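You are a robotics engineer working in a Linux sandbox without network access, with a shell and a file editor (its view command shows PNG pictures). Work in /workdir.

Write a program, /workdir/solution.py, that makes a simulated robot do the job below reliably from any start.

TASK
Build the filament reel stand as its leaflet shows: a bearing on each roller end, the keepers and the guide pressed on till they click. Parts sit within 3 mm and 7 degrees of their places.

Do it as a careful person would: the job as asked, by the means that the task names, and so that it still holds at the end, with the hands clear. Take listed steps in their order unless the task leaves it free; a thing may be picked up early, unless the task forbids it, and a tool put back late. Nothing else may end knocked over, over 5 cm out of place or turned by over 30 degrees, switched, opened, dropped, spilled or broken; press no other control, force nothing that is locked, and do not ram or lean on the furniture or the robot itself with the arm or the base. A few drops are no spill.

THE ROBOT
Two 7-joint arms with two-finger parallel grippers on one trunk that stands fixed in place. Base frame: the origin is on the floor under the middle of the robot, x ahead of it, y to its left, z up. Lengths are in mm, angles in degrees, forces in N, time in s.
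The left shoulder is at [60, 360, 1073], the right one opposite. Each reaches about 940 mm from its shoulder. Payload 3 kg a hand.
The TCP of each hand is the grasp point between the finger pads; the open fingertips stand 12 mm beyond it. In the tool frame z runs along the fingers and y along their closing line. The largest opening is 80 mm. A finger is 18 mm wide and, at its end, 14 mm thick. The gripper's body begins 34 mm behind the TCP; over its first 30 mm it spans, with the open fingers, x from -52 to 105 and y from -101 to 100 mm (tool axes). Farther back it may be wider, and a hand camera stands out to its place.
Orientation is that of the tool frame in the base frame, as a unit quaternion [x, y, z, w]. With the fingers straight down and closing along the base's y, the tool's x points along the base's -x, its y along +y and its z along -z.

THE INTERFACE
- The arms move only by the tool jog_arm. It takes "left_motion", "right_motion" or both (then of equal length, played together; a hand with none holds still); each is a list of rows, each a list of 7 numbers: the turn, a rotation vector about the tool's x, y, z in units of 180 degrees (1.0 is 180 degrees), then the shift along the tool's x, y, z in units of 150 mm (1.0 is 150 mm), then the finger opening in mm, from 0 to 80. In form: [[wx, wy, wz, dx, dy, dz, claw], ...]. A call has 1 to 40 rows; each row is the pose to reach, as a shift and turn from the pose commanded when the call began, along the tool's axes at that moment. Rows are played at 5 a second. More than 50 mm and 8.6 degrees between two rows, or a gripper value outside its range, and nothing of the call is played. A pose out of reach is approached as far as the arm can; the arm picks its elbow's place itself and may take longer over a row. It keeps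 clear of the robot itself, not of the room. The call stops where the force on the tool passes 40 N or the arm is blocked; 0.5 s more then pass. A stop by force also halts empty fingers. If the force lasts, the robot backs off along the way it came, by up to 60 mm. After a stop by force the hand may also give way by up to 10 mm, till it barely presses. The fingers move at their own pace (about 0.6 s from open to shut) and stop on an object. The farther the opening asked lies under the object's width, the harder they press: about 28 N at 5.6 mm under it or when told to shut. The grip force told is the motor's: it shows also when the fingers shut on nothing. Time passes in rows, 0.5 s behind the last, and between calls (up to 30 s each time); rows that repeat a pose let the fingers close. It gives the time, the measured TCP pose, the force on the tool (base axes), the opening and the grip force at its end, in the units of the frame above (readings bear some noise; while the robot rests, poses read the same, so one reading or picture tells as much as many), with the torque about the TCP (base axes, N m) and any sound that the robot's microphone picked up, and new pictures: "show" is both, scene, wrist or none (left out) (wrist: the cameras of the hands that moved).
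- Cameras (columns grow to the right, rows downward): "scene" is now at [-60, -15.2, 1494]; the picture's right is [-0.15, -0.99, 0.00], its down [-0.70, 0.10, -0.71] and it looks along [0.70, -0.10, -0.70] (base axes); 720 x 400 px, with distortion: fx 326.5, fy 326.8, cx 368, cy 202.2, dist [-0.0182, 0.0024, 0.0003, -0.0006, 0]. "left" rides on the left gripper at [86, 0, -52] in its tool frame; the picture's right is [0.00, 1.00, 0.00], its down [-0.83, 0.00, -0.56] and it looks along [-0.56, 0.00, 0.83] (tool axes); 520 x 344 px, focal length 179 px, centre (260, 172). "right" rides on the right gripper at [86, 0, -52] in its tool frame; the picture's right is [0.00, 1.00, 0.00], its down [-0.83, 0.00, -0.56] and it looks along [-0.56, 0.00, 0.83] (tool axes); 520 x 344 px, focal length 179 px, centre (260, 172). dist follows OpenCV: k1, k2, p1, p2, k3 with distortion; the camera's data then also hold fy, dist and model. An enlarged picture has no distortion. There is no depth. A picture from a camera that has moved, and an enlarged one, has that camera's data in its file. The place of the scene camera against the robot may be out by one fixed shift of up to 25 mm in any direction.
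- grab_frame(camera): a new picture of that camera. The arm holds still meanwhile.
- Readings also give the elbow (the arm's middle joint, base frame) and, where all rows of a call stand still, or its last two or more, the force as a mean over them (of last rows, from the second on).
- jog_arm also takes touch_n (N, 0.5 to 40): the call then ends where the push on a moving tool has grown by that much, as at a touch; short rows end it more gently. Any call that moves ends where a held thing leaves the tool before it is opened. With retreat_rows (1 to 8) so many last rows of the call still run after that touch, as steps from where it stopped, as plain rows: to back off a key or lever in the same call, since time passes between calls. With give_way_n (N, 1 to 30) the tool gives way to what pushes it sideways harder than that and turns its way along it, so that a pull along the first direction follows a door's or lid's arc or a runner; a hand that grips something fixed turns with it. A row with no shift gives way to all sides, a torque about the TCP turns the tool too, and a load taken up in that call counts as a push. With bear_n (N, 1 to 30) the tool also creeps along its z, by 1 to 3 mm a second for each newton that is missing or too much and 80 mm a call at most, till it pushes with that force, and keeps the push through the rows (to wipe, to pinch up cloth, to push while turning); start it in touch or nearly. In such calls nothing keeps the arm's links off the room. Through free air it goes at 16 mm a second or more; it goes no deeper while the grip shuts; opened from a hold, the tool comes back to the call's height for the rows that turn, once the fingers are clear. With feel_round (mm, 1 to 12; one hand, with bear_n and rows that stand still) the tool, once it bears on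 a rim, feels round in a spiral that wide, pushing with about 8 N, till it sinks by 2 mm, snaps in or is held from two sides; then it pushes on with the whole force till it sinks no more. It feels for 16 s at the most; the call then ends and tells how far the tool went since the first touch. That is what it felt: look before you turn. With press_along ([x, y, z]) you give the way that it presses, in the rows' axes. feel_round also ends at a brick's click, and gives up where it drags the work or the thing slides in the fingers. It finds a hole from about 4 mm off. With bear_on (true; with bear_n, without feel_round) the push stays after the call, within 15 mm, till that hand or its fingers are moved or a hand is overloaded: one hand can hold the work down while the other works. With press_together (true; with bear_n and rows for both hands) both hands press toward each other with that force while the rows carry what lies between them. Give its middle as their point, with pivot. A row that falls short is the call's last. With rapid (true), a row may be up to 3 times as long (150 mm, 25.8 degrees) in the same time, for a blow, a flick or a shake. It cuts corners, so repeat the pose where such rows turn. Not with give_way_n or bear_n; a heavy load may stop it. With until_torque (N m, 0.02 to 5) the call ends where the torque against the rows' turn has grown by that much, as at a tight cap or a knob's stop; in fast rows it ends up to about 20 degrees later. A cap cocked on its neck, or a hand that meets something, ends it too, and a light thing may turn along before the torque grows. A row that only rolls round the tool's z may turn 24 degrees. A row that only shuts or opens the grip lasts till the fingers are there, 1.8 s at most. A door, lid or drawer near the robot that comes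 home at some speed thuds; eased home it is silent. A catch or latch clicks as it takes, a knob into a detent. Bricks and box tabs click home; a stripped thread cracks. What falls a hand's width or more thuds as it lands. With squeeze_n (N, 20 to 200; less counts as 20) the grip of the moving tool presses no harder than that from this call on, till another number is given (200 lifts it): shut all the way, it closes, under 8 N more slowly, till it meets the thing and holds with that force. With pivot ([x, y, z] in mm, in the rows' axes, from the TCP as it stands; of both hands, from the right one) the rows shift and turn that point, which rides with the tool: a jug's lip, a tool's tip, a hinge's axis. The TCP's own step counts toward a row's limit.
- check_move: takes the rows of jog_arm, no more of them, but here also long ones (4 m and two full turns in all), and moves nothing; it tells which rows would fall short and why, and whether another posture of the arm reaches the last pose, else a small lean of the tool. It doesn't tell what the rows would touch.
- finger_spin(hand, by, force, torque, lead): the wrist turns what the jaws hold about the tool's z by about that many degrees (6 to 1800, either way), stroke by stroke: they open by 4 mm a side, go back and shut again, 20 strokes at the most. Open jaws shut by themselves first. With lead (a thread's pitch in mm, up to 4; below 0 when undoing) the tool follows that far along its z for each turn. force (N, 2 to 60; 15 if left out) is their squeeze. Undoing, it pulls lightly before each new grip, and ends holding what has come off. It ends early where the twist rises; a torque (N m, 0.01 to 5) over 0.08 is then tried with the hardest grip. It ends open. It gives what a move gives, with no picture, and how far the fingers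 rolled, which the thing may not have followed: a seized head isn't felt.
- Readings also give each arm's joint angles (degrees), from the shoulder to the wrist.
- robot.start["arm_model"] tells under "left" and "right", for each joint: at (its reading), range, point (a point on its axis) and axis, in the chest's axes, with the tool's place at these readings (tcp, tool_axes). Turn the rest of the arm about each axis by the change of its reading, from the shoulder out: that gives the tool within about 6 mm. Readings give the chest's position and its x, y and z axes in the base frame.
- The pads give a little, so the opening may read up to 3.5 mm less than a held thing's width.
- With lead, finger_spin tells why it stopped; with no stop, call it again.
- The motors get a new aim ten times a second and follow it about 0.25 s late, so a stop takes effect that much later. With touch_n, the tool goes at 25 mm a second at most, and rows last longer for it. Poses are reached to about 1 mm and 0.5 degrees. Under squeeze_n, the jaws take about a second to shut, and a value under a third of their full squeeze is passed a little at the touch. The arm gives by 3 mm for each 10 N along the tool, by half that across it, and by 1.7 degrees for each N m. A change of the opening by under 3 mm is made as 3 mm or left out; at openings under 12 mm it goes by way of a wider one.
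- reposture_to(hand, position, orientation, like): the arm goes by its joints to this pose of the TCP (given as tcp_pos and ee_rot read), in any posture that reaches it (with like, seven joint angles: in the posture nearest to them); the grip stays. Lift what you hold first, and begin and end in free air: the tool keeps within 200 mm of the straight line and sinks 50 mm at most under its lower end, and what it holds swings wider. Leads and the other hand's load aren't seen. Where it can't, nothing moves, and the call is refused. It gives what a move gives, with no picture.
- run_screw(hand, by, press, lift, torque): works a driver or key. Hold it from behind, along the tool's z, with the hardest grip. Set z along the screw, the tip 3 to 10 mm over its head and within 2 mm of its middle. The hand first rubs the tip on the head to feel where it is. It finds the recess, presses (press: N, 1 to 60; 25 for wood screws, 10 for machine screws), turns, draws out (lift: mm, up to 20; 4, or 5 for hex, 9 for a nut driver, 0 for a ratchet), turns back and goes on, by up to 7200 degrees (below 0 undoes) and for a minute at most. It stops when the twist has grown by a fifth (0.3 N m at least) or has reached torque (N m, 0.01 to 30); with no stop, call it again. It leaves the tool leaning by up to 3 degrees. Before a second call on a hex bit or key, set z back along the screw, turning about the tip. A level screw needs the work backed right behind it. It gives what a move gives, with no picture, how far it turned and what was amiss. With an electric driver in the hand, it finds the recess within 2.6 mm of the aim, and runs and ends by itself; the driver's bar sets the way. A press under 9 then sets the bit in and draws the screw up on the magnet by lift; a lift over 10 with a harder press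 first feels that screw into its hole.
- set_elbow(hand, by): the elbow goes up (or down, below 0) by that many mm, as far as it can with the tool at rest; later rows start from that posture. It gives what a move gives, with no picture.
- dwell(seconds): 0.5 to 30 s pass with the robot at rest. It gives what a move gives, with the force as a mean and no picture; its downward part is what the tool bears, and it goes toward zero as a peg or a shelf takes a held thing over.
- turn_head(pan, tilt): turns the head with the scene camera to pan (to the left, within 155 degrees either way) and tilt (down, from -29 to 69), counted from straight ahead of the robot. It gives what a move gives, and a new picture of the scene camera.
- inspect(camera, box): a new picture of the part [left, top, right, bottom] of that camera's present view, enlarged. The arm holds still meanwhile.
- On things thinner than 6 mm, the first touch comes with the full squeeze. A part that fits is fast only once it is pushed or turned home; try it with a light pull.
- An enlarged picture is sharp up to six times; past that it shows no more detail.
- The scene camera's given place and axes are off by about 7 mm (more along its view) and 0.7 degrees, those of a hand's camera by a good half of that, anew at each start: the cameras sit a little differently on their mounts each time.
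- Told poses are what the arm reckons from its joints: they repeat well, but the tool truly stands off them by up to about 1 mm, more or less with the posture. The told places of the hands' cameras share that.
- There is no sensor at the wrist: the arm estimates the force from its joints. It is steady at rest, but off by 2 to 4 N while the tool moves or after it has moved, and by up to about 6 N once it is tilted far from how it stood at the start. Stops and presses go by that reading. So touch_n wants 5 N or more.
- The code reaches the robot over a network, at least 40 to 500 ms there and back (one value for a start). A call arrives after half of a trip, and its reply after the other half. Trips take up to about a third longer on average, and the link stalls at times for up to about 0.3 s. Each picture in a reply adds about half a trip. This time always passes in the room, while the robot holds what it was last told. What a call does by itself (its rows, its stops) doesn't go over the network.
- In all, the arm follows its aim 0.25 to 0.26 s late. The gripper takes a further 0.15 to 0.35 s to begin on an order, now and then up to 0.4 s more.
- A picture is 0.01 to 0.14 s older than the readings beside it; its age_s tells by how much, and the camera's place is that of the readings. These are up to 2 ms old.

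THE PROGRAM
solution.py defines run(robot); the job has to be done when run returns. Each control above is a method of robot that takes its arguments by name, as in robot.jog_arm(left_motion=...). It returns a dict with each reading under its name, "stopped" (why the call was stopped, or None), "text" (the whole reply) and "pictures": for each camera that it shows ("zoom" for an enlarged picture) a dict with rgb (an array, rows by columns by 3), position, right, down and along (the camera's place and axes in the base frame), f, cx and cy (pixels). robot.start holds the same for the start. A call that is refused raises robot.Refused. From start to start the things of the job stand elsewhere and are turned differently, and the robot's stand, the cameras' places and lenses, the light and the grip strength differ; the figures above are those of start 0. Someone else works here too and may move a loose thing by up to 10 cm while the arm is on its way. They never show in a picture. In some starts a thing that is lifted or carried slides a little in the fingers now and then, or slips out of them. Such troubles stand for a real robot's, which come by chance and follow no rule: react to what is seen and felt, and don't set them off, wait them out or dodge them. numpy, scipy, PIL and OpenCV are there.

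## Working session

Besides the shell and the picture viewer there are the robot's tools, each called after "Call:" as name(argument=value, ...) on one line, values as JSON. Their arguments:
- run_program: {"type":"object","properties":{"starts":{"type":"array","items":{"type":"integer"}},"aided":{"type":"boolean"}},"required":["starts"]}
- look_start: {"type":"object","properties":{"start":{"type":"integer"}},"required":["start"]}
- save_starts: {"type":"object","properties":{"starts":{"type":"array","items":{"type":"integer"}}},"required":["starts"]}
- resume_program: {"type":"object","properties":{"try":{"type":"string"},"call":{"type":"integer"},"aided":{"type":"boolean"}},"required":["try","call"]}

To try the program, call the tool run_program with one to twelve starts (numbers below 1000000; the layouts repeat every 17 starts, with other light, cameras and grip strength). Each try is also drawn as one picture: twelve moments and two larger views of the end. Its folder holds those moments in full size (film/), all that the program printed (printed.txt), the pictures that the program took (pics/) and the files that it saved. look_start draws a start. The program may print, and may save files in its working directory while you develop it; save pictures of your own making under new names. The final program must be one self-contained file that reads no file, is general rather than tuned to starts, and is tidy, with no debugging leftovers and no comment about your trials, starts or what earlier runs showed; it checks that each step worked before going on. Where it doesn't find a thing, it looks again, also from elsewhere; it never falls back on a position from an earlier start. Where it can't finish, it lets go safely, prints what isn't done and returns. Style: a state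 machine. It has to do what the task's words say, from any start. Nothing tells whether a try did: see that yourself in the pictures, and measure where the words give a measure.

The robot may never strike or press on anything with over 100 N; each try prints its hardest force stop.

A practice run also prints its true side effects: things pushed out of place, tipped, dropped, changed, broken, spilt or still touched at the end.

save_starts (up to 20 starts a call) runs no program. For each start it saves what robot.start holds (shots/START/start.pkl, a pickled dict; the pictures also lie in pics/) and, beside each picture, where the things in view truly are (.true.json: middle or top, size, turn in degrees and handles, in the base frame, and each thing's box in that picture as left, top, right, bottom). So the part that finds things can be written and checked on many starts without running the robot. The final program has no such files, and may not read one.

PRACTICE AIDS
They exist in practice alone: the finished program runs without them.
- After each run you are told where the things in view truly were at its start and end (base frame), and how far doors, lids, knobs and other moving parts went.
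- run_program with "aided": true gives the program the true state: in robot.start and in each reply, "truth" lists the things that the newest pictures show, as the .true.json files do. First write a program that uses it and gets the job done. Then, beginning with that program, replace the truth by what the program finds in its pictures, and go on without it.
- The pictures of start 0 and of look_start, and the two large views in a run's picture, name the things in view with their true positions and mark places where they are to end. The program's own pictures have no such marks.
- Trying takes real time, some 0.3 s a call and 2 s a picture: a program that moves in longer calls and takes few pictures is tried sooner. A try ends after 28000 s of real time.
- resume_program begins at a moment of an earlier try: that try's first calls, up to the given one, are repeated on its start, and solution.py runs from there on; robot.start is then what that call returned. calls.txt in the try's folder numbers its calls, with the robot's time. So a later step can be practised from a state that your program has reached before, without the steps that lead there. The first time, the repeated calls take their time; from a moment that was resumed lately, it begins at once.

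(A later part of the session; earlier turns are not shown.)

View /workdir/view/a.png

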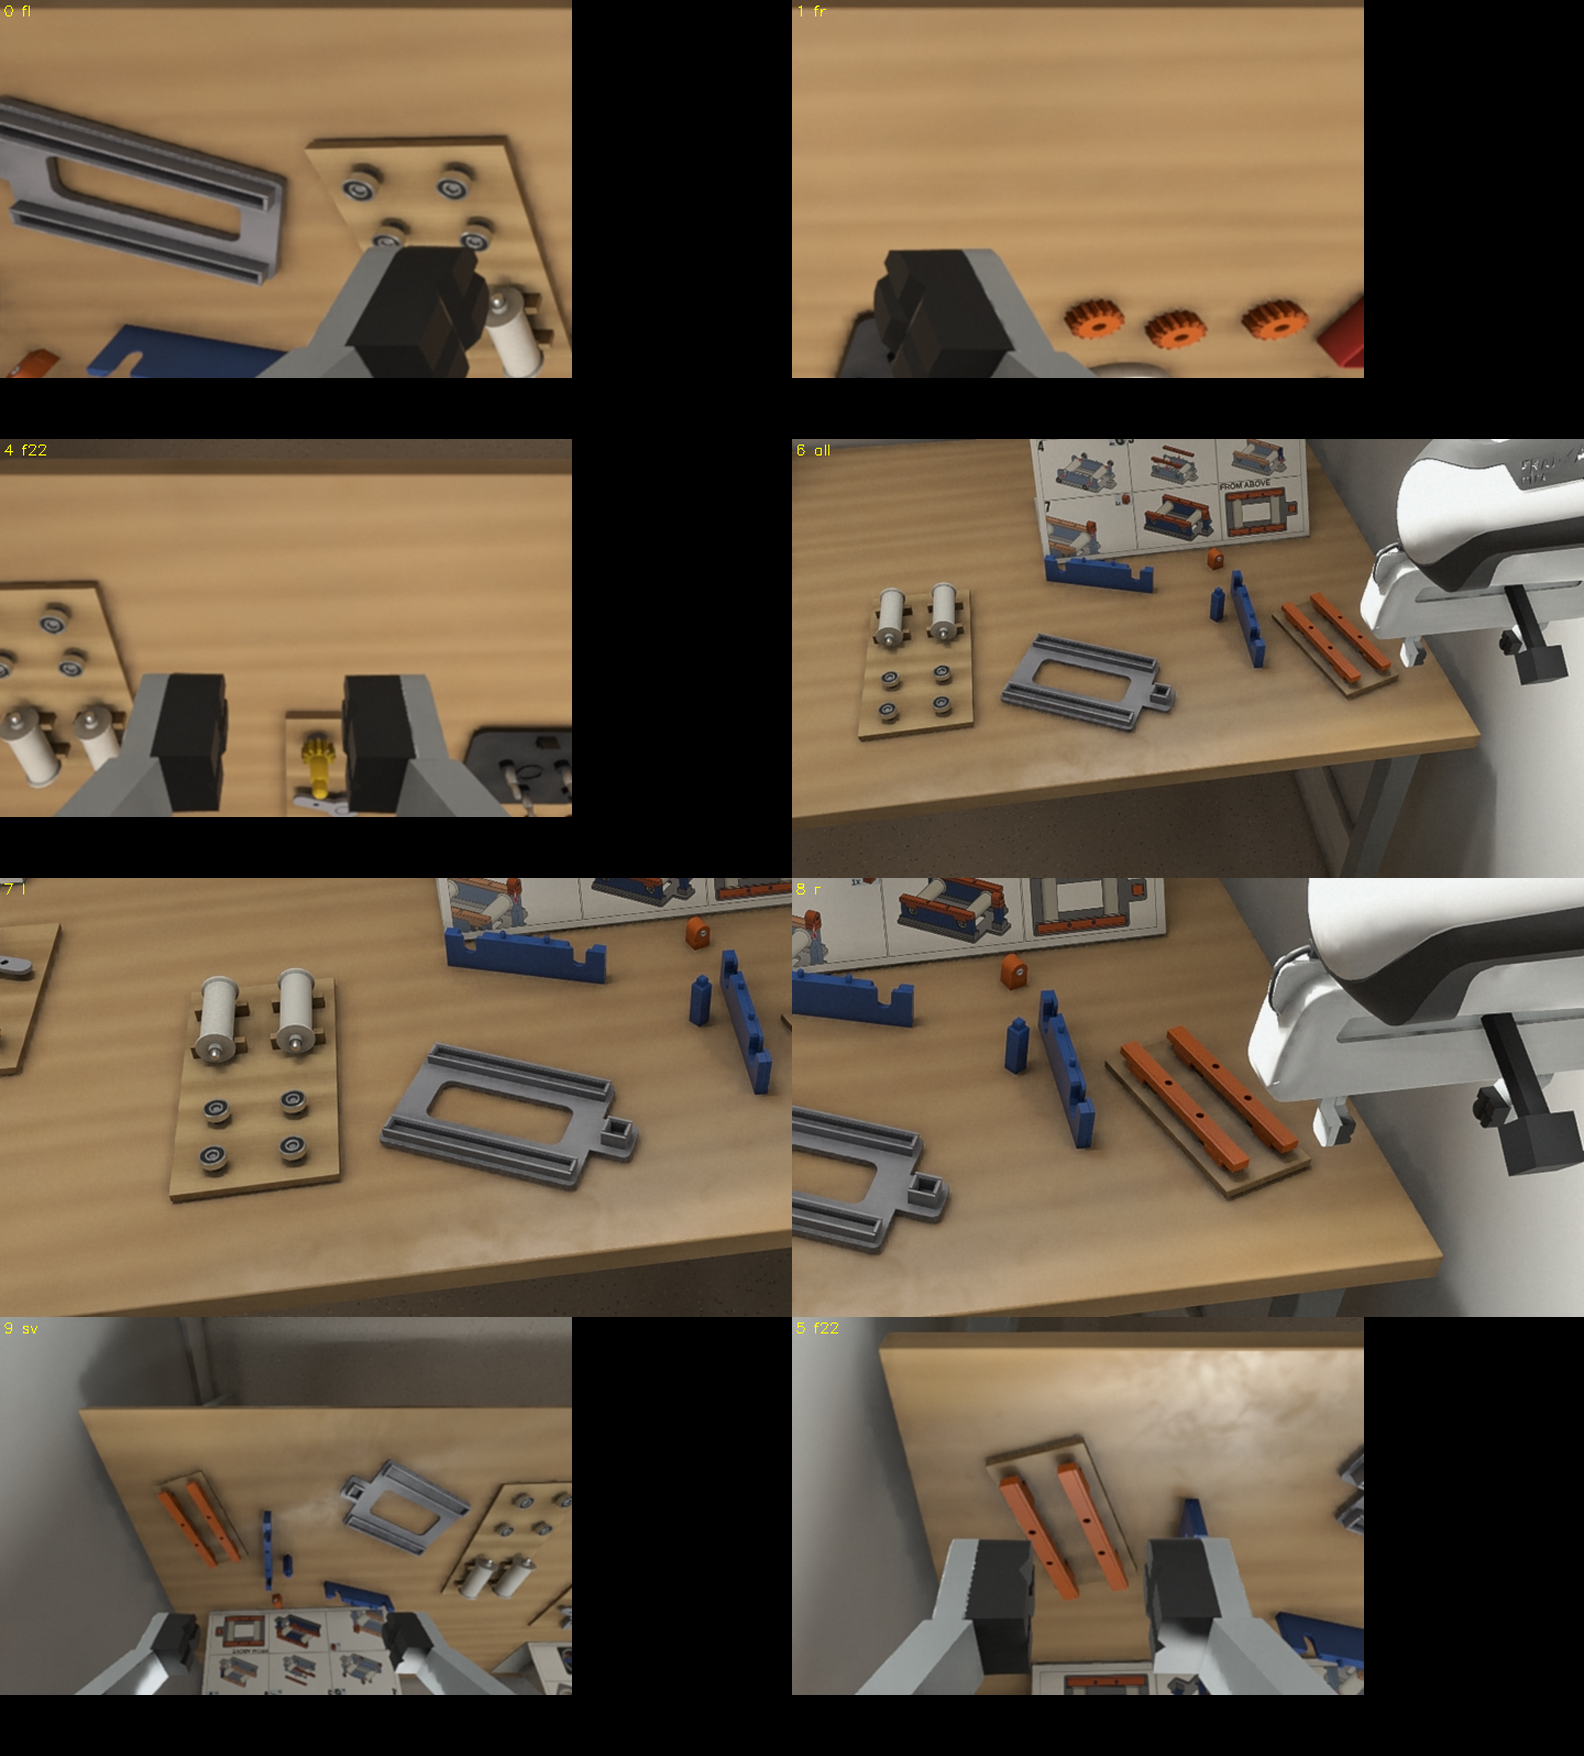

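```bash
cd /workdir; ls . src exp tools runs; cat src/a_math.py src/b_shape.py src/e_kin.py
```

```text
.:
exp
pics
runs
shots
solution.py
src
start0
tools
view

exp:
base0.py
collect1.py
measure.py
models.py
t2.py
t3.py
t_kin.py

runs:
002_start1
003_start1
004_start1
005_start1
006_start1
007_start1
008_start13
008_start14
008_start4
008_start6
008_start9

src:
a_math.py
b_shape.py
e_kin.py

tools:
mont.py
ms.py
rect.py
"""Builds the filament reel stand: cheeks, rollers, bearings, keepers, post and guide."""

import itertools

import cv2
import numpy as np
from scipy.spatial.transform import Rotation


# ---------------------------------------------------------------- poses (4 x 4; mm and degrees)

def shift(x=0.0, y=0.0, z=0.0):
    pose = np.eye(4)
    pose[:3, 3] = x, y, z
    return pose


def turn(x=0.0, y=0.0, z=0.0):
    """The pose that turns by this rotation vector."""
    pose = np.eye(4)
    pose[:3, :3] = cv2.Rodrigues(np.radians([float(x), float(y), float(z)]))[0]
    return pose


def inverse(pose):
    back = np.eye(4)
    back[:3, :3] = pose[:3, :3].T
    back[:3, 3] = -pose[:3, :3].T @ pose[:3, 3]
    return back


def apply(pose, points):
    return np.asarray(points, float) @ pose[:3, :3].T + pose[:3, 3]


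def place_of(pose):
    return pose[:3, 3].copy()


def turn_of(pose):
    return Rotation.from_matrix(pose[:3, :3]).as_rotvec(degrees=True)


def heading(vector):
    return float(np.degrees(np.arctan2(vector[1], vector[0])))


def wrap(angle):
    return (angle + 180.0) % 360.0 - 180.0


def length(vector):
    return np.linalg.norm(vector, axis=-1)


def unit(vector):
    vector = np.asarray(vector, float)
    return vector / np.maximum(length(vector), 1e-12)[..., None]


def angle_between(a, b):
    return float(np.degrees(np.arccos(np.clip(unit(a) @ unit(b), -1.0, 1.0))))


def apart(a, b):
    """The distance and the angle between two poses."""
    return float(length(a[:3, 3] - b[:3, 3])), float(length(turn_of(inverse(a) @ b)))


def nudged(pose, step):
    """The pose shifted by step[:3] and turned about its own origin by step[3:], in outer axes."""
    moved = turn(*step[3:]) @ pose
    moved[:3, 3] = pose[:3, 3] + step[:3]
    return moved


def step_between(a, b):
    """The step that nudges pose a into pose b."""
    return np.r_[b[:3, 3] - a[:3, 3], turn_of(b @ inverse(a))]


def between(a, b, share):
    return nudged(a, share * step_between(a, b))


# ---------------------------------------------------------------- solid shapes

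def loft(rings, caps=(True, True)):
    """The faces of a solid through these rings, which run anticlockwise seen from its last end."""
    rings = [np.asarray(ring, float) for ring in rings]
    faces = []
    for low, high in zip(rings, rings[1:]):
        faces += [[np.array([low[i - 1], low[i], high[i], high[i - 1]])] for i in range(len(low))]
    return faces + [[rings[0][::-1]]] * caps[0] + [[rings[-1]]] * caps[1]


def level(outline, z):
    return np.c_[outline, np.full(len(outline), z)]


def rectangle(half_x, half_y, z):
    return level([(-half_x, -half_y), (half_x, -half_y), (half_x, half_y), (-half_x, half_y)], z)


def arc(x, y, radius, first, last, count):
    angles = np.radians(np.linspace(first, last, count))
    return list(zip(x + radius * np.cos(angles), y + radius * np.sin(angles)))


def lathe(profile, count=32, caps=(True, True)):
    return loft([level(arc(0, 0, r, 0, 360, count + 1)[:-1], z) for r, z in profile], caps)


def placed(pose, faces):
    return [[apply(pose, loop) for loop in face] for face in faces]


def block(x, y, z):
    outline = [(x[0], y[0]), (x[1], y[0]), (x[1], y[1]), (x[0], y[1])]
    return loft([level(outline, z[0]), level(outline, z[1])])


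def slab(outline, y_from, y_to):
    """An anticlockwise outline in (x, z), drawn out along y."""
    return placed(turn(x=90), loft([level(outline, -y_to), level(outline, -y_from)]))


class Shape:
    """Flat faces (each a list of loops), with the edges that a camera can see of them."""

    def __init__(self, faces):
        self.normals = unit([np.cross(f[0], np.roll(f[0], -1, 0)).sum(0) for f in faces])
        self.offsets = np.array([n @ f[0].mean(0) for n, f in zip(self.normals, faces)])
        self.tails = np.vstack([loop for f in faces for loop in f])
        self.heads = np.vstack([np.roll(loop, -1, 0) for f in faces for loop in f])
        self.owner = np.concatenate([[i] * len(loop) for i, f in enumerate(faces) for loop in f])
        waiting, pairs = {}, []
        for i, (tail, head) in enumerate(zip(self.tails.round(3), self.heads.round(3))):
            twin = waiting.pop((tuple(head), tuple(tail)), None)
            if twin is None:
                waiting[tuple(tail), tuple(head)] = i
            else:
                pairs.append((i, twin))
        pairs = np.array(pairs)
        self.edges, self.sides = pairs[:, 0], self.owner[pairs]
        bend = (self.normals[self.sides[:, 0]] * self.normals[self.sides[:, 1]]).sum(1)
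        self.sharp = bend < np.cos(np.radians(40))
        self.radius = float(length(self.tails).max())
        self.middle = (self.tails.min(0) + self.tails.max(0)) / 2

    def edge_points(self, eye, spacing):
        """Points on the edges that face the eye, this many radians apart, and their directions."""
        front = (self.normals @ eye > self.offsets)[self.sides]
        edges = self.edges[(front[:, 0] != front[:, 1]) | (self.sharp & front[:, 0])]
        tails, heads = self.tails[edges], self.heads[edges]
        spans = length(unit(heads - eye) - unit(tails - eye))
        ends = np.cumsum(spans)
        marks = np.arange(spacing / 2, ends[-1], spacing)
        edge = np.searchsorted(ends, marks)
        back = (ends[edge] - marks) / spans[edge]
        return heads[edge] - back[:, None] * (heads - tails)[edge], unit(heads - tails)[edge]

    def hides(self, eye, points):
        """Which of the points lie behind a face, seen from the eye."""
        return self.ray_shares(eye, points) < 1 - 0.4 / length(points - eye)

    def ray_shares(self, eye, points):
        """At what share of the way from the eye to each point its ray meets the shape."""
        height = self.normals @ eye - self.offsets
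        sides = np.flatnonzero(height[self.owner] > 0)
        faces, firsts, owner = np.unique(self.owner[sides], return_index=True, return_inverse=True)
        rays = (points - eye).astype(np.float32)
        if not len(sides):
            return np.full(len(rays), np.inf)
        tails, heads = self.tails[sides] - eye, self.heads[sides] - eye
        with np.errstate(divide="ignore", invalid="ignore"):
            share = (-height[faces] / (rays @ self.normals[faces].T)).astype(np.float32)
            across = unit(np.cross(self.normals[faces], (0.31, 0.53, 0.79)))
            hit = (share * (rays @ across.T.astype(np.float32)))[:, owner]
            rises = hit >= (tails * across[owner]).sum(1).astype(np.float32)
            spans = rises != (hit >= (heads * across[owner]).sum(1).astype(np.float32))
            beside = (rays @ np.cross(tails, heads).T.astype(np.float32) > 0) == rises
            inside = np.logical_xor.reduceat(spans & beside, firsts, axis=1) & (share > 0)
        return np.where(inside, share, np.inf).min(1)


# ---------------------------------------------------------------- the arm's kinematics

class Chain:
    """The joints of one arm, as robot.start tells them."""

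    EASY = np.array([0.0, 30.0, 0.0, 100.0, 0.0, 55.0, -45.0])

    def __init__(self, model, chest):
        self.at = np.array(model["at"], float)
        self.low, self.high = np.array(model["range"], float).T
        self.points = apply(chest, model["point"])
        self.axes = unit(model["axis"]) @ chest[:3, :3].T
        tool = shift(*model["tcp"])
        tool[:3, :3] = Rotation.from_matrix(np.array(model["tool_axes"]).T).as_matrix()
        self.tool = chest @ tool
        self.shoulder = self.points[0]

    def forward(self, joints):
        """The tool's pose, and a point and the axis of each joint."""
        rotation, offset = np.eye(3), np.zeros(3)
        points, axes = np.empty((7, 3)), np.empty((7, 3))
        for i, angle in enumerate(np.radians(joints - self.at)):
            points[i], axes[i] = rotation @ self.points[i] + offset, rotation @ self.axes[i]
            rotation = rotation @ cv2.Rodrigues(self.axes[i] * angle)[0]
            offset = points[i] - rotation @ self.points[i]
        pose = shift(*offset)
        pose[:3, :3] = rotation
        return pose @ self.tool, points, axes

    def follow(self, target, joints, free=slice(None), rounds=25):
        """The joints nearest to these that reach the target, or None."""
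        joints = np.array(joints, float)
        for _ in range(rounds):
            pose, points, axes = self.forward(joints)
            spin = cv2.Rodrigues(target[:3, :3] @ pose[:3, :3].T)[0].ravel()
            error = np.r_[(target[:3, 3] - pose[:3, 3]) / 300, spin]
            if length(error) < 5e-4:
                return joints
            rates = np.c_[np.cross(axes, pose[:3, 3] - points) / 300, axes][free]
            step = rates @ np.linalg.solve(rates.T @ rates + 4e-4 * np.eye(6), error)
            joints[free] += np.degrees(step) / max(1.0, np.abs(step).max() / 0.5)
        return None

    def solve(self, target, swivel=0.0):
        """An elbow-up posture that reaches the target with the third joint at swivel, or None."""
        flange = apply(target, (0, 0, -207)) - self.shoulder
        along = flange @ target[:3, 2]
        if np.hypot(np.sqrt(flange @ flange - along ** 2) - 88, along) > 722:
            return None
        joints = self.EASY.copy()
        joints[0], joints[2] = heading(flange) * self.axes[0, 2] - swivel / 2, swivel
        pose, _, axes = self.forward(joints)
        joints[6] += wrap(heading(target[:3, 1]) - heading(pose[:3, 1])) * np.sign(axes[6, 2])
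        joints = self.follow(target, joints, [0, 1, 3, 4, 5, 6])
        if joints is not None:
            joints[6] = self.EASY[6] + wrap(joints[6] - self.EASY[6])
        return joints

    def slack(self, joints):
        """The degrees left to the nearest joint limit, or to the stretched elbow."""
        if joints is None:
            return -1.0
        return float(min((joints - self.low).min(), (self.high - joints).min(), joints[3] - 27))
```

```bash
cd /workdir; cat exp/base0.py exp/models.py exp/measure.py; cat tools/ms.py tools/mont.py
```

```text
import numpy as np, cv2, pickle
from scipy.spatial.transform import Rotation as Rot
np.set_printoptions(precision=2,suppress=True,linewidth=200)
def Rz(a): return Rot.from_euler('z',a,degrees=True).as_matrix()
def Ry(a): return Rot.from_euler('y',a,degrees=True).as_matrix()
def Rx(a): return Rot.from_euler('x',a,degrees=True).as_matrix()
DOWN=np.diag([-1.,1,-1])
CAM=np.array([86.,0,-52]); CAL=np.array([-0.562,0,0.827])
class B:
    def __init__(s,robot):
        s.r=robot; s.last=dict(robot.start); s.op={'left':80,'right':80}; s.shots=[]
    def upd(s,r):
        s.last.update(r); return r
    def pose(s,h):
        return np.array(s.last[h+'_tcp_pos'],float),Rot.from_quat(s.last[h+'_ee_rot']).as_matrix()
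    def move(s,h,P,R=None,op=None,step=35,turn=7,**kw):
        if op is not None: s.op[h]=op
        P0,R0=s.pose(h)
        if R is None: R=R0
        d=R0.T@(np.array(P)-P0); w=Rot.from_matrix(R0.T@R).as_rotvec(degrees=True)
        n=int(max(1,np.ceil(np.linalg.norm(d)/step),np.ceil(np.linalg.norm(w)/turn)))
        rows=[[*(w*k/n/180),*(d*k/n/150),s.op[h]] for k in range(1,n+1)]
        r=s.upd(s.r.jog_arm(**{h+'_motion':[[float(x) for x in q] for q in rows]},**kw))
        P1,R1=s.pose(h)
        print('move',h,np.array(P),'err',P1-P,Rot.from_matrix(R.T@R1).as_rotvec(degrees=True),r['stopped'],r[h+'_joint angles'],r[h+'_wrist_force'])
        return r
    def look(s,h,X,yaw,tilt,dist):
        R=Rz(yaw)@DOWN@Ry(tilt)
        P=np.array(X)-R@(CAM+CAL*dist)
        return s.move(h,P,R)
    def zoom(s,cam,X,rad,name='',pic=None):
        if pic is None:
            pic=s.r.grab_frame(camera=cam)['pictures'][cam]
        d=np.array(X)-pic['position']; z=d@pic['along']
        u=pic['cx']+pic['f']*(d@pic['right'])/z; v=pic['cy']+pic['f']*(d@pic['down'])/z
        H,W=pic['rgb'].shape[:2]
        hw=pic['f']*rad/z; hh=hw*H/W
        u=np.clip(u,hw,W-hw);v=np.clip(v,hh,H-hh)
        r=s.r.inspect(camera=cam,box=[int(u-hw),int(v-hh),int(u+hw),int(v+hh)])
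        p=r['pictures']['zoom']
        s.shots.append(dict(name=name,cam=cam,pic=p,full={k:v for k,v in pic.items() if k!='rgb'},read={k:v for k,v in s.last.items() if k not in('pictures','arm_model')}))
        return p
    def save(s): pickle.dump(s.shots,open('shots.pkl','wb'))
def cheek(p):
    def outl(w,c,cz,zc):
        o=[(-80,0),(80,0),(80,p['H'])]
        for x in (p['X'],-p['X']):
            o+=[(x+w+c,p['H']),(x+w,p['H']-cz)]+arc(x,zc,w,0,-180,11)+[(x-w,p['H']-cz),(x-w-c,p['H'])]
        return o+[(-80,p['H'])]
    f=slab(outl(p['w1'],p['c1'],p['cz1'],p['z1']),-p['T'],p['ym'])+slab(outl(p['w2'],p['c2'],p['cz2'],p['z2']),p['ym']+0.01,p['T'])
    for x in (-p['px'],p['px']):
        f+=placed(shift(x,p['py'],0),lathe([(p['pr'],p['H']),(p['pr'],p['pz']),(p['pr2'],p['pt'])],16))
    return f
CH=dict(H=40,X=55,w1=6.7,c1=1.5,cz1=2,z1=25,w2=11.3,c2=2,cz2=3,z2=25,T=6,ym=-2,px=22,py=0,pr=3,pz=45,pr2=2,pt=47)
def keeper(p):
    o=rectangle(80,p['T'],0)[:,:2].copy(); o[2:,1]=p['yo']
    holes=[np.array(arc(x,p['hy'],p['hr'],360,0,21)[:-1]) for x in (-p['hx'],p['hx'])]
    f=[]
    for l in [o]+holes: f+=loft([level(l,0),level(l,p['H'])],(False,False))
    f+=[[level(l,p['H']) for l in [o]+holes],[level(l[::-1],0) for l in [o]+holes]]
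    for x in (-p['X'],p['X']): f+=block((x-p['tw'],x+p['tw']),(p['yi'],p['yo']),(-p['th'],-0.01))
    return f
KE=dict(T=6,yo=9,hy=0,hr=3.3,hx=22,H=8,X=55,tw=13,yi=6.4,th=8)
def base(p):
    L,W,r,E,w=p['L'],p['W'],p['r'],210-p['L'],p['w']
    o=arc(-L+r,-W+r,r,180,270,5)+arc(L-r,-W+r,r,270,360,5)+[(L,-w)]+arc(E-r,-w+r,r,270,360,5)+arc(E-r,w-r,r,0,90,5)+[(L,w)]+arc(L-r,W-r,r,0,90,5)+arc(-L+r,W-r,r,90,180,5)
    a,b,q=p['a'],p['b'],p['q']
    h=(arc(-a+q,-b+q,q,180,270,5)+arc(a-q,-b+q,q,270,360,5)+arc(a-q,b-q,q,0,90,5)+arc(-a+q,b-q,q,90,180,5))[::-1]
    f=[]
    for l in (o,h): f+=loft([level(l,0),level(l,p['H'])],(False,False))
    f+=[[level(l,p['H']) for l in (o,h)],[level(l[::-1],0) for l in (o,h)]]
    def well(ox,oy,tx,ty,ix,iy,top,cz,fl):
        return loft([rectangle(ox,oy,p['H']),rectangle(ox,oy,top),rectangle(tx,ty,top),rectangle(ix,iy,top-cz),rectangle(ix,iy,fl)])
    for y in (-p['Y'],p['Y']): f+=placed(shift(0,y,0),well(p['ox'],p['oy'],p['tx'],p['ty'],p['ix'],p['iy'],p['top'],p['cz'],p['H']+0.02))
    f+=placed(shift(p['SX'],0,0),well(p['so'],p['so'],p['st'],p['st'],p['si'],p['si'],p['stop'],p['scz'],p['H']+0.02))
    return f
BA=dict(L=88,W=61.5,r=6,w=19,a=62,b=24,q=10,H=6,Y=48,ox=84,oy=9.8,tx=81.9,ty=7.7,ix=80.4,iy=6.3,top=15,cz=3,SX=106,so=10.8,st=8.6,si=7.3,stop=21,scz=3)
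def roller(p):
    half=[(p['rb'],p['zb']),(p['rf'],p['zf1']),(p['rf'],p['zf2']),(p['rs'],p['zf2']),(p['rs'],p['zs']),(p['rp'],p['zs']),(p['rp'],p['zp']),(p['rt'],54)]
    return lathe([(r,-z) for r,z in half[::-1]]+half,32)
RO=dict(rb=14,zb=37,rf=17,zf1=38.5,zf2=40.5,rs=6,zs=45,rp=4,zp=52,rt=2.8)
def post(p):
    return loft([rectangle(p['a'],p['a'],0),rectangle(p['a'],p['a'],p['H']),rectangle(p['b'],p['b'],p['H']),rectangle(p['b'],p['b'],p['z']),rectangle(p['c'],p['c'],54)])
PO=dict(a=7,H=46,b=4,z=51,c=3)
def guide(p):
    f=placed(turn(z=90),slab([(-9,0),(9,0)]+arc(0,p['zc'],9,0,180,15),-p['a'],p['a']))
    f+=placed(shift(0,0,p['ze'])@turn(y=90),lathe([(p['re'],-p['e']),(p['re'],p['e'])],20))
    return f
GU=dict(zc=19,a=9,ze=19,re=4,e=9.8)
def bearing(p):
    return lathe([(p['rb'],-3.5),(11,-3.5),(11,3.5),(p['ro'],3.5),(p['ro'],p['zs']),(p['ri'],p['zs']),(p['ri'],3.5),(p['rb'],3.5),(p['rb'],-3.5)],40,(False,False))
BE=dict(rb=4.2,ro=9.6,ri=6,zs=3.2)
import sys,pickle,time
for f in ('src/a_math.py','src/b_shape.py','exp/models.py'): exec(open('/workdir/'+f).read())
sys.path.insert(0,'/workdir/tools')
from mont import mont
from scipy.optimize import least_squares
from scipy.spatial import cKDTree
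np.set_printoptions(precision=2,suppress=True,linewidth=200)
def campose(p):
    T=np.eye(4);M=np.c_[p['right'],p['down'],p['along']];U,_,V=np.linalg.svd(M);T[:3,:3]=U@V;T[:3,3]=p['position'];return T
def proj(p,X): return np.c_[p['cx']-0.5+p['f']*X[:,0]/X[:,2],p['cy']-0.5+p['f']*X[:,1]/X[:,2]]
def edgels(rgb,s=0.9,thr=0.012):
    L=cv2.GaussianBlur(np.log(rgb.astype(np.float32)+40),(0,0),s)
    gx=cv2.Scharr(L,-1,1,0)/32;gy=cv2.Scharr(L,-1,0,1)/32
    a,b,c=(gx*gx).mean(2),(gx*gy).mean(2),(gy*gy).mean(2)
    m=np.sqrt((a+c)/2+np.sqrt(((a-c)/2)**2+b*b));th=0.5*np.arctan2(2*b,a-c)
    nx,ny=np.cos(th),np.sin(th);Y,X=np.mgrid[:m.shape[0],:m.shape[1]].astype(np.float32)
    m1=cv2.remap(m,X+nx,Y+ny,cv2.INTER_LINEAR);m0=cv2.remap(m,X-nx,Y-ny,cv2.INTER_LINEAR)
    k=(m>m1)&(m>=m0)&(m>thr);k[:2]=k[-2:]=0;k[:,:2]=k[:,-2:]=0
    d=0.5*(m0[k]-m1[k])/(m0[k]-2*m[k]+m1[k])
    return np.c_[X[k]+d*nx[k],Y[k]+d*ny[k]],np.c_[nx[k],ny[k]],m[k]
def samples(sh,T,p,sp):
    eye=inverse(T)[:3,3]
    front=(sh.normals@eye>sh.offsets)[sh.sides];rim=front[:,0]!=front[:,1];shown=rim|(sh.sharp&front[:,0])
    E=sh.edges[shown];sp_=(sh.heads-sh.tails)[E];ends=np.cumsum(length(sp_));marks=np.arange(sp/2,ends[-1],sp)
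    e=np.searchsorted(ends,marks);s=1-(ends[e]-marks)/length(sp_)[e];P=sh.tails[E[e]]+s[:,None]*sp_[e]
    uv=proj(p,apply(T,P));H,W=p['rgb'].shape[:2]
    ok=~sh.hides(eye,P)&(uv[:,0]>2)&(uv[:,0]<W-3)&(uv[:,1]>2)&(uv[:,1]<H-3)
    t=unit(proj(p,apply(T,P+0.1*unit(sp_[e])))-uv)
    return E[e][ok],s[ok],P[ok],uv[ok],np.c_[-t[:,1],t[:,0]][ok]
def feat(uv,n,k): return np.c_[uv,k*(n[:,0]**2-n[:,1]**2),k*2*n[:,0]*n[:,1]]
def draw(p,sh,T,sc=2,sp=0.8):
    im=cv2.resize(cv2.cvtColor(p['rgb'],cv2.COLOR_RGB2BGR),None,fx=sc,fy=sc,interpolation=cv2.INTER_CUBIC)
    im=(255*(im/255.)**0.7).astype(np.uint8)
    for u in samples(sh,T,p,sp)[3]:
        u=(u+0.5)*sc-0.5; im[int(round(u[1])),int(round(u[0]))]=(0,255,0)
    return im
def fitall(fn,par,views,sp=1.0,fixed=(),search=22,iters=8):
    par={k:float(v) for k,v in par.items()};keys=[k for k in par if k not in fixed];p0=dict(par)
    sh=Shape(fn(par));Ts=[];ED=[]
    for p,W in views:
        T=inverse(campose(p))@W;e=edgels(p['rgb']);tr=cKDTree(feat(e[0],e[1],4));ED.append((e,tr))
        best=None
        for dz in (-4,0,4) if search else (0,):
            T1=T.copy();T1[:3,3]+=unit(apply(T,sh.middle))*dz
            _,_,P,uv,n=samples(sh,T1,p,sp*4)
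            for dx in np.arange(-search,search+1,2):
                for dy in np.arange(-search,search+1,2):
                    d,i=tr.query(feat(uv+[dx,dy],n,4),distance_upper_bound=4);c=np.minimum(d,4).mean()
                    if best is None or c<best[0]: best=(c,dx,dy,T1)
        z=apply(T,sh.middle)[2];T=shift(best[1]*z/p['f'],best[2]*z/p['f'],0)@best[3];Ts.append(T)
    for it in range(iters):
        M=[];gate=max(1.6,4-0.6*it)
        for (p,W),T,(e,tr) in zip(views,Ts,ED):
            E,s,P,uv,n=samples(sh,T,p,sp);d,i=tr.query(feat(uv,n,4));ok=d<gate+0.7
            M.append((E[ok],s[ok],n[ok],e[0][i[ok]]))
        free=keys if it>=3 else []
        def verts(q):
            f=fn(q);return np.vstack([l for a in f for l in a]),np.vstack([np.roll(l,-1,0) for a in f for l in a])
        t0,h0=verts(par);dv=[]
        for k in free:
            t1,h1=verts({**par,k:par[k]+0.01});dv.append(((t1-t0)*100,(h1-h0)*100))
        def res(x):
            t=t0+sum(a*d[0] for a,d in zip(x,dv));h=h0+sum(a*d[1] for a,d in zip(x,dv));R=[]
            for j,((p,W),T,(E,s,n,q)) in enumerate(zip(views,Ts,M)):
                P=t[E]+s[:,None]*(h[E]-t[E]);T2=nudged(T,x[len(free)+6*j:len(free)+6*j+6])
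                R.append(((proj(p,apply(T2,P))-q)*n).sum(1))
                R.append(step_between(inverse(campose(p))@W,T2)/[8,8,8,1.5,1.5,1.5])
            R.append(np.array([(par[k]+x[i]-p0[k])*0.2 for i,k in enumerate(free)]))
            return np.concatenate(R)
        r=least_squares(res,np.zeros(len(free)+6*len(views)),loss='cauchy',f_scale=gate/4,max_nfev=10)
        for i,k in enumerate(free): par[k]+=r.x[i]
        Ts=[nudged(T,r.x[len(free)+6*j:len(free)+6*j+6]) for j,T in enumerate(Ts)]
        sh=Shape(fn(par))
    print({k:round(float(v),2) for k,v in par.items()},'med res',np.median(abs(r.fun)))
    for (p,W),T in zip(views,Ts): print('   ',step_between(W,campose(p)@T))
    return par,sh,Ts
if __name__=='__main__':
    S=pickle.load(open('/workdir/runs/004_start1/shots.pkl','rb'))
    pic=lambda i:S[i]['pic']
    w=sys.argv[1]
    if w=='cheek':
        W=shift(635,-271,740)@turn(z=-10);V=[(pic(i),W) for i in (1,2,4,5,0,3)];out=fitall(cheek,CH,V)
    if w=='keeper':
        V=[(pic(i),shift(656,y-1.5,761)) for i,y in ((6,-342),(7,-342),(9,-390),(8,-390),(6,-390),(7,-390))];out=fitall(keeper,KE,V,fixed=('hy',))
    if w=='base':
        W=shift(703,-63,740)@turn(z=94)@shift(-17.5);V=[(pic(i),W) for i in (18,19,20,17)];out=fitall(base,BA,V,sp=1.5,search=12)
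    if w=='roller':
        A=shift(745,179,770)@turn(z=-92)@turn(x=90);B=shift(742,109,770)@turn(z=-92)@turn(x=90)
        V=[(pic(i),W) for i,W in ((21,A),(22,A),(23,A),(24,A),(21,B),(22,B),(24,B))];out=fitall(roller,RO,V,sp=0.7)
    if w=='post':
        W=shift(774,-379,740)@turn(z=164);V=[(pic(i),W) for i in (10,11,12)];out=fitall(post,PO,V,sp=0.4,search=40)
    if w=='guide':
        W=shift(778,-298,740)@turn(z=-61);V=[(pic(i),W) for i in (13,14,15,16)];out=fitall(guide,GU,V,sp=0.4,search=40)
    if w=='bearing':
        V=[(pic(i),shift(x,y,761.5)) for x,y in ((578,182),(630,116)) for i in (25,26,27,28)];out=fitall(bearing,BE,V,sp=0.5,search=26)
    mont([draw(v[0],out[1],T,1.7) for v,T in list(zip(V,out[2]))[:4]],f'/workdir/view/m_{w}.png',2)
import sys,pickle,cv2
sys.path.insert(0,'/workdir/tools')
from mont import mont
S=pickle.load(open(sys.argv[1]+'/shots.pkl','rb'))
ims=[]
for i in map(int,sys.argv[5:]):
    im=cv2.cvtColor(S[i]['pic']['rgb'],cv2.COLOR_RGB2BGR).copy()
    cv2.putText(im,f"{i} {S[i]['name']}",(3,14),0,0.45,(0,255,255),1); ims.append(im)
mont(ims,sys.argv[2],int(sys.argv[3]),float(sys.argv[4]))
import sys,cv2,numpy as np
def mont(files,out,cols=2,scale=1.0,label=True):
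    ims=[]
    for f in files:
        im=cv2.imread(f) if isinstance(f,str) else f
        if scale!=1: im=cv2.resize(im,None,fx=scale,fy=scale,interpolation=cv2.INTER_AREA if scale<1 else cv2.INTER_CUBIC)
        if label and isinstance(f,str): cv2.putText(im,f.split('/')[-1][:-4],(3,14),0,0.45,(0,255,255),1)
        ims.append(im)
    h=max(i.shape[0] for i in ims);w=max(i.shape[1] for i in ims)
    rows=(len(ims)+cols-1)//cols
    M=np.zeros((rows*h,cols*w,3),np.uint8)
    for k,i in enumerate(ims):
        M[k//cols*h:k//cols*h+i.shape[0],k%cols*w:k%cols*w+i.shape[1]]=i
    cv2.imwrite(out,M)
if __name__=='__main__':
    mont(sys.argv[4:],sys.argv[1],int(sys.argv[2]),float(sys.argv[3]))
```

View /workdir/start0/pics/000_scene.png

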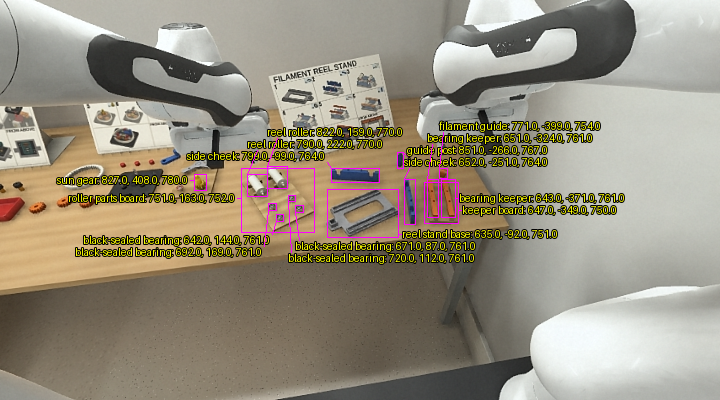

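```bash
cd /workdir; ls view shots/1 shots/1/pics runs/008_start4 runs/008_start4/*; cat shots/1/pics/*scene*.true.json | head -c 2500; cat solution.py | tail -40
```

```text
runs/008_start4/calls.txt
runs/008_start4/film.png
runs/008_start4/printed.txt
runs/008_start4/shots.pkl
runs/008_start4/solution.py
runs/008_start4/truth.pkl

runs/008_start4:
calls.txt
film
film.png
pics
printed.txt
shots.pkl
solution.py
truth.pkl

runs/008_start4/film:
00_0s.png
01_0s.png
02_6s.png
03_6s.png
04_6s.png
05_6s.png
06_9s.png
07_9s.png
08_9s.png
09_9s.png
10_12s.png
11_12s.png

runs/008_start4/pics:
000_left.json
000_left.png
000_right.json
000_right.png
000_scene.json
000_scene.png
003_zoom.json
003_zoom.png
004_zoom.json
004_zoom.png
005_zoom.json
005_zoom.png
006_zoom.json
006_zoom.png
009_zoom.json
009_zoom.png
010_zoom.json
010_zoom.png
012_scene.json
012_scene.png
013_zoom.json
013_zoom.png
014_zoom.json
014_zoom.png
015_zoom.json
015_zoom.png
017_zoom.json
017_zoom.png

shots/1:
pics
start.pkl

shots/1/pics:
000_left.json
000_left.png
000_left.true.json
000_right.json
000_right.png
000_right.true.json
000_scene.json
000_scene.png
000_scene.true.json

view:
a.png
b.png
m_base.png
m_bearing.png
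m_cheek.png
m_guide.png
m_keeper.png
m_post.png
m_roller.png
{"time_s": 0.0, "things": [{"name": "reel stand base", "centre": [703.0, -63.0, 751.0], "size": [210.0, 123.0, 22.0], "yaw": 94.0, "tilt": 0, "foot_top_z": [740.0, 762.0], "box": [336, 178, 399, 209]}, {"name": "side cheek", "centre": [833.0, -103.0, 764.0], "size": [160.0, 12.0, 47.0], "yaw": -89.0, "tilt": 0, "foot_top_z": [740.0, 787.0], "box": [353, 160, 396, 173]}, {"name": "side cheek", "centre": [635.0, -271.0, 764.0], "size": [160.0, 12.0, 47.0], "yaw": -10.0, "tilt": 0, "foot_top_z": [740.0, 787.0], "box": [426, 181, 435, 223]}, {"name": "reel roller", "centre": [745.0, 179.0, 770.0], "size": [34.0, 34.0, 108.0], "yaw": -92.0, "tilt": 90, "foot_top_z": [750.0, 790.0], "box": [289, 173, 302, 196]}, {"name": "black-sealed bearing", "centre": [578.0, 182.0, 761.0], "size": [22.0, 22.0, 7.0], "yaw": -92.0, "tilt": 0, "foot_top_z": [758.0, 765.0], "box": [288, 219, 295, 226]}, {"name": "black-sealed bearing", "centre": [575.0, 118.0, 761.0], "size": [22.0, 22.0, 7.0], "yaw": -92.0, "tilt": 0, "foot_top_z": [758.0, 765.0], "box": [308, 218, 316, 225]}, {"name": "reel roller", "centre": [742.0, 109.0, 770.0], "size": [34.0, 34.0, 108.0], "yaw": -92.0, "tilt": 90, "foot_top_z": [750.0, 790.0], "box": [311, 173, 322, 195]}, {"name": "black-sealed bearing", "centre": [632.0, 180.0, 761.0], "size": [22.0, 22.0, 7.0], "yaw": -92.0, "tilt": 0, "foot_top_z": [758.0, 765.0], "box": [290, 206, 297, 213]}, {"name": "black-sealed bearing", "centre": [630.0, 116.0, 761.0], "size": [22.0, 22.0, 7.0], "yaw": -92.0, "tilt": 0, "foot_top_z": [758.0, 765.0], "box": [310, 206, 317, 212]}, {"name": "guide post", "centre": [774.0, -379.0, 767.0], "size": [14.0, 14.0, 54.0], "yaw": 164.0, "tilt": 0, "foot_top_z": [740.0, 794.0],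 "box": [447, 165, 454, 178]}, {"name": "bearing keeper", "centre": [656.0, -342.0, 761.0], "size": [160.0, 15.0, 16.0], "yaw": 0.0, "tilt": 0, "foot_top_z": [753.0, 769.0], "box": [441, 178, 459, 213]}, {"name": "bearing keeper", "centre": [656.0, -390.0, 761.0], "size": [160.0, 15.0, 16.0], "yaw": 0.0, "tilt": 0, "foot_top_z": [753.0, 769.0], "box": [455, 178, 473, 212]}, {"name": "filament guide", "centre": [778.0, -298.0, 754.0], "size": [18.0, 18.0, 28.0], "yaw": -61.0, "tilt": 0, "foot_top_z": [740.0, 768.0], "box": [425, 170, 432, 179]}, {"name": "roller parts board", "centre": [681.0, 146.0, 752.0], "size": [136.0, 260.0, 24.0], "yaw": -92.0, "tilt": 0, "foot_top_z": [740.0, 764.0], "box": [279, 175, 327, 234]}, {"name": "keeper board", "centr            pic=s.r.grab_frame(camera=cam)['pictures'][cam]
        d=np.array(X)-pic['position']; z=d@pic['along']
        u=pic['cx']+pic['f']*(d@pic['right'])/z; v=pic['cy']+pic['f']*(d@pic['down'])/z
        H,W=pic['rgb'].shape[:2]
        hw=pic['f']*rad/z; hh=hw*H/W
        u=np.clip(u,hw,W-hw);v=np.clip(v,hh,H-hh)
        r=s.r.inspect(camera=cam,box=[int(u-hw),int(v-hh),int(u+hw),int(v+hh)])
        p=r['pictures']['zoom']
        s.shots.append(dict(name=name,cam=cam,pic=p,full={k:v for k,v in pic.items() if k!='rgb'},read={k:v for k,v in s.last.items() if k not in('pictures','arm_model')}))
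        return p
    def save(s): pickle.dump(s.shots,open('shots.pkl','wb'))
D4=turn(y=180)
def run(robot):
    b=B(robot)
    C={h:Chain(robot.start['arm_model'][h],shift(*robot.start['chest position'])) for h in ('left','right')}
    truth={}
    def note(r):
        for t in r.get('truth',[]): truth[t['name'],tuple(t['centre'])]=t
    def rep(h,T,sw=0):
        q=C[h].solve(T,sw)
        r=b.upd(robot.reposture_to(hand=h,position=T[:3,3].tolist(),orientation=Rot.from_matrix(T[:3,:3]).as_quat().tolist(),like=q.tolist()))
    def ins(cam,box,name):
        r=robot.inspect(camera=cam,box=box);note(r)
        b.shots.append(dict(name=name,cam=cam,pic=r['pictures']['zoom'],read={k:v for k,v in b.last.items() if k not in('pictures','arm_model')}))
    rep('left',shift(420,380,1000)@D4)
    rep('right',shift(420,-380,1000)@D4)
    for h in ('left','right'):
        ins(h,[50,160,210,270],'fl');ins(h,[310,160,470,270],'fr')
    b.upd(robot.jog_arm(left_motion=[[0,0,0,0,0,0,22]]*3,right_motion=[[0,0,0,0,0,0,22]]*3))
    for h in ('left','right'): ins(h,[160,150,360,282],'f22')
    b.upd(robot.jog_arm(left_motion=[[0,0,0,0,0,0,80]],right_motion=[[0,0,0,0,0,0,80]]))
    r=robot.turn_head(pan=-9,tilt=43);note(r);p=r['pictures']['scene']
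    def box(y0,y1):
        d=np.array([[x,y,z] for x in (520,1020) for y in (y0,y1) for z in (740,)])-p['position']
        u=p['cx']+p['f']*(d@p['right'])/(d@p['along']);v=p['cy']+p['f']*(d@p['down'])/(d@p['along'])
        return [int(u.min()),int(v.min()),int(u.max()),int(v.max())]
    ins('scene',box(-650,300),'all');ins('scene',box(-200,300),'l');ins('scene',box(-600,-100),'r')
    rep('right',shift(560,-250,1040)@D4@turn(y=-3));ins('right',[40,0,480,290],'sv')
    pickle.dump(list(truth.values()),open('truth.pkl','wb'))
    b.save()
```

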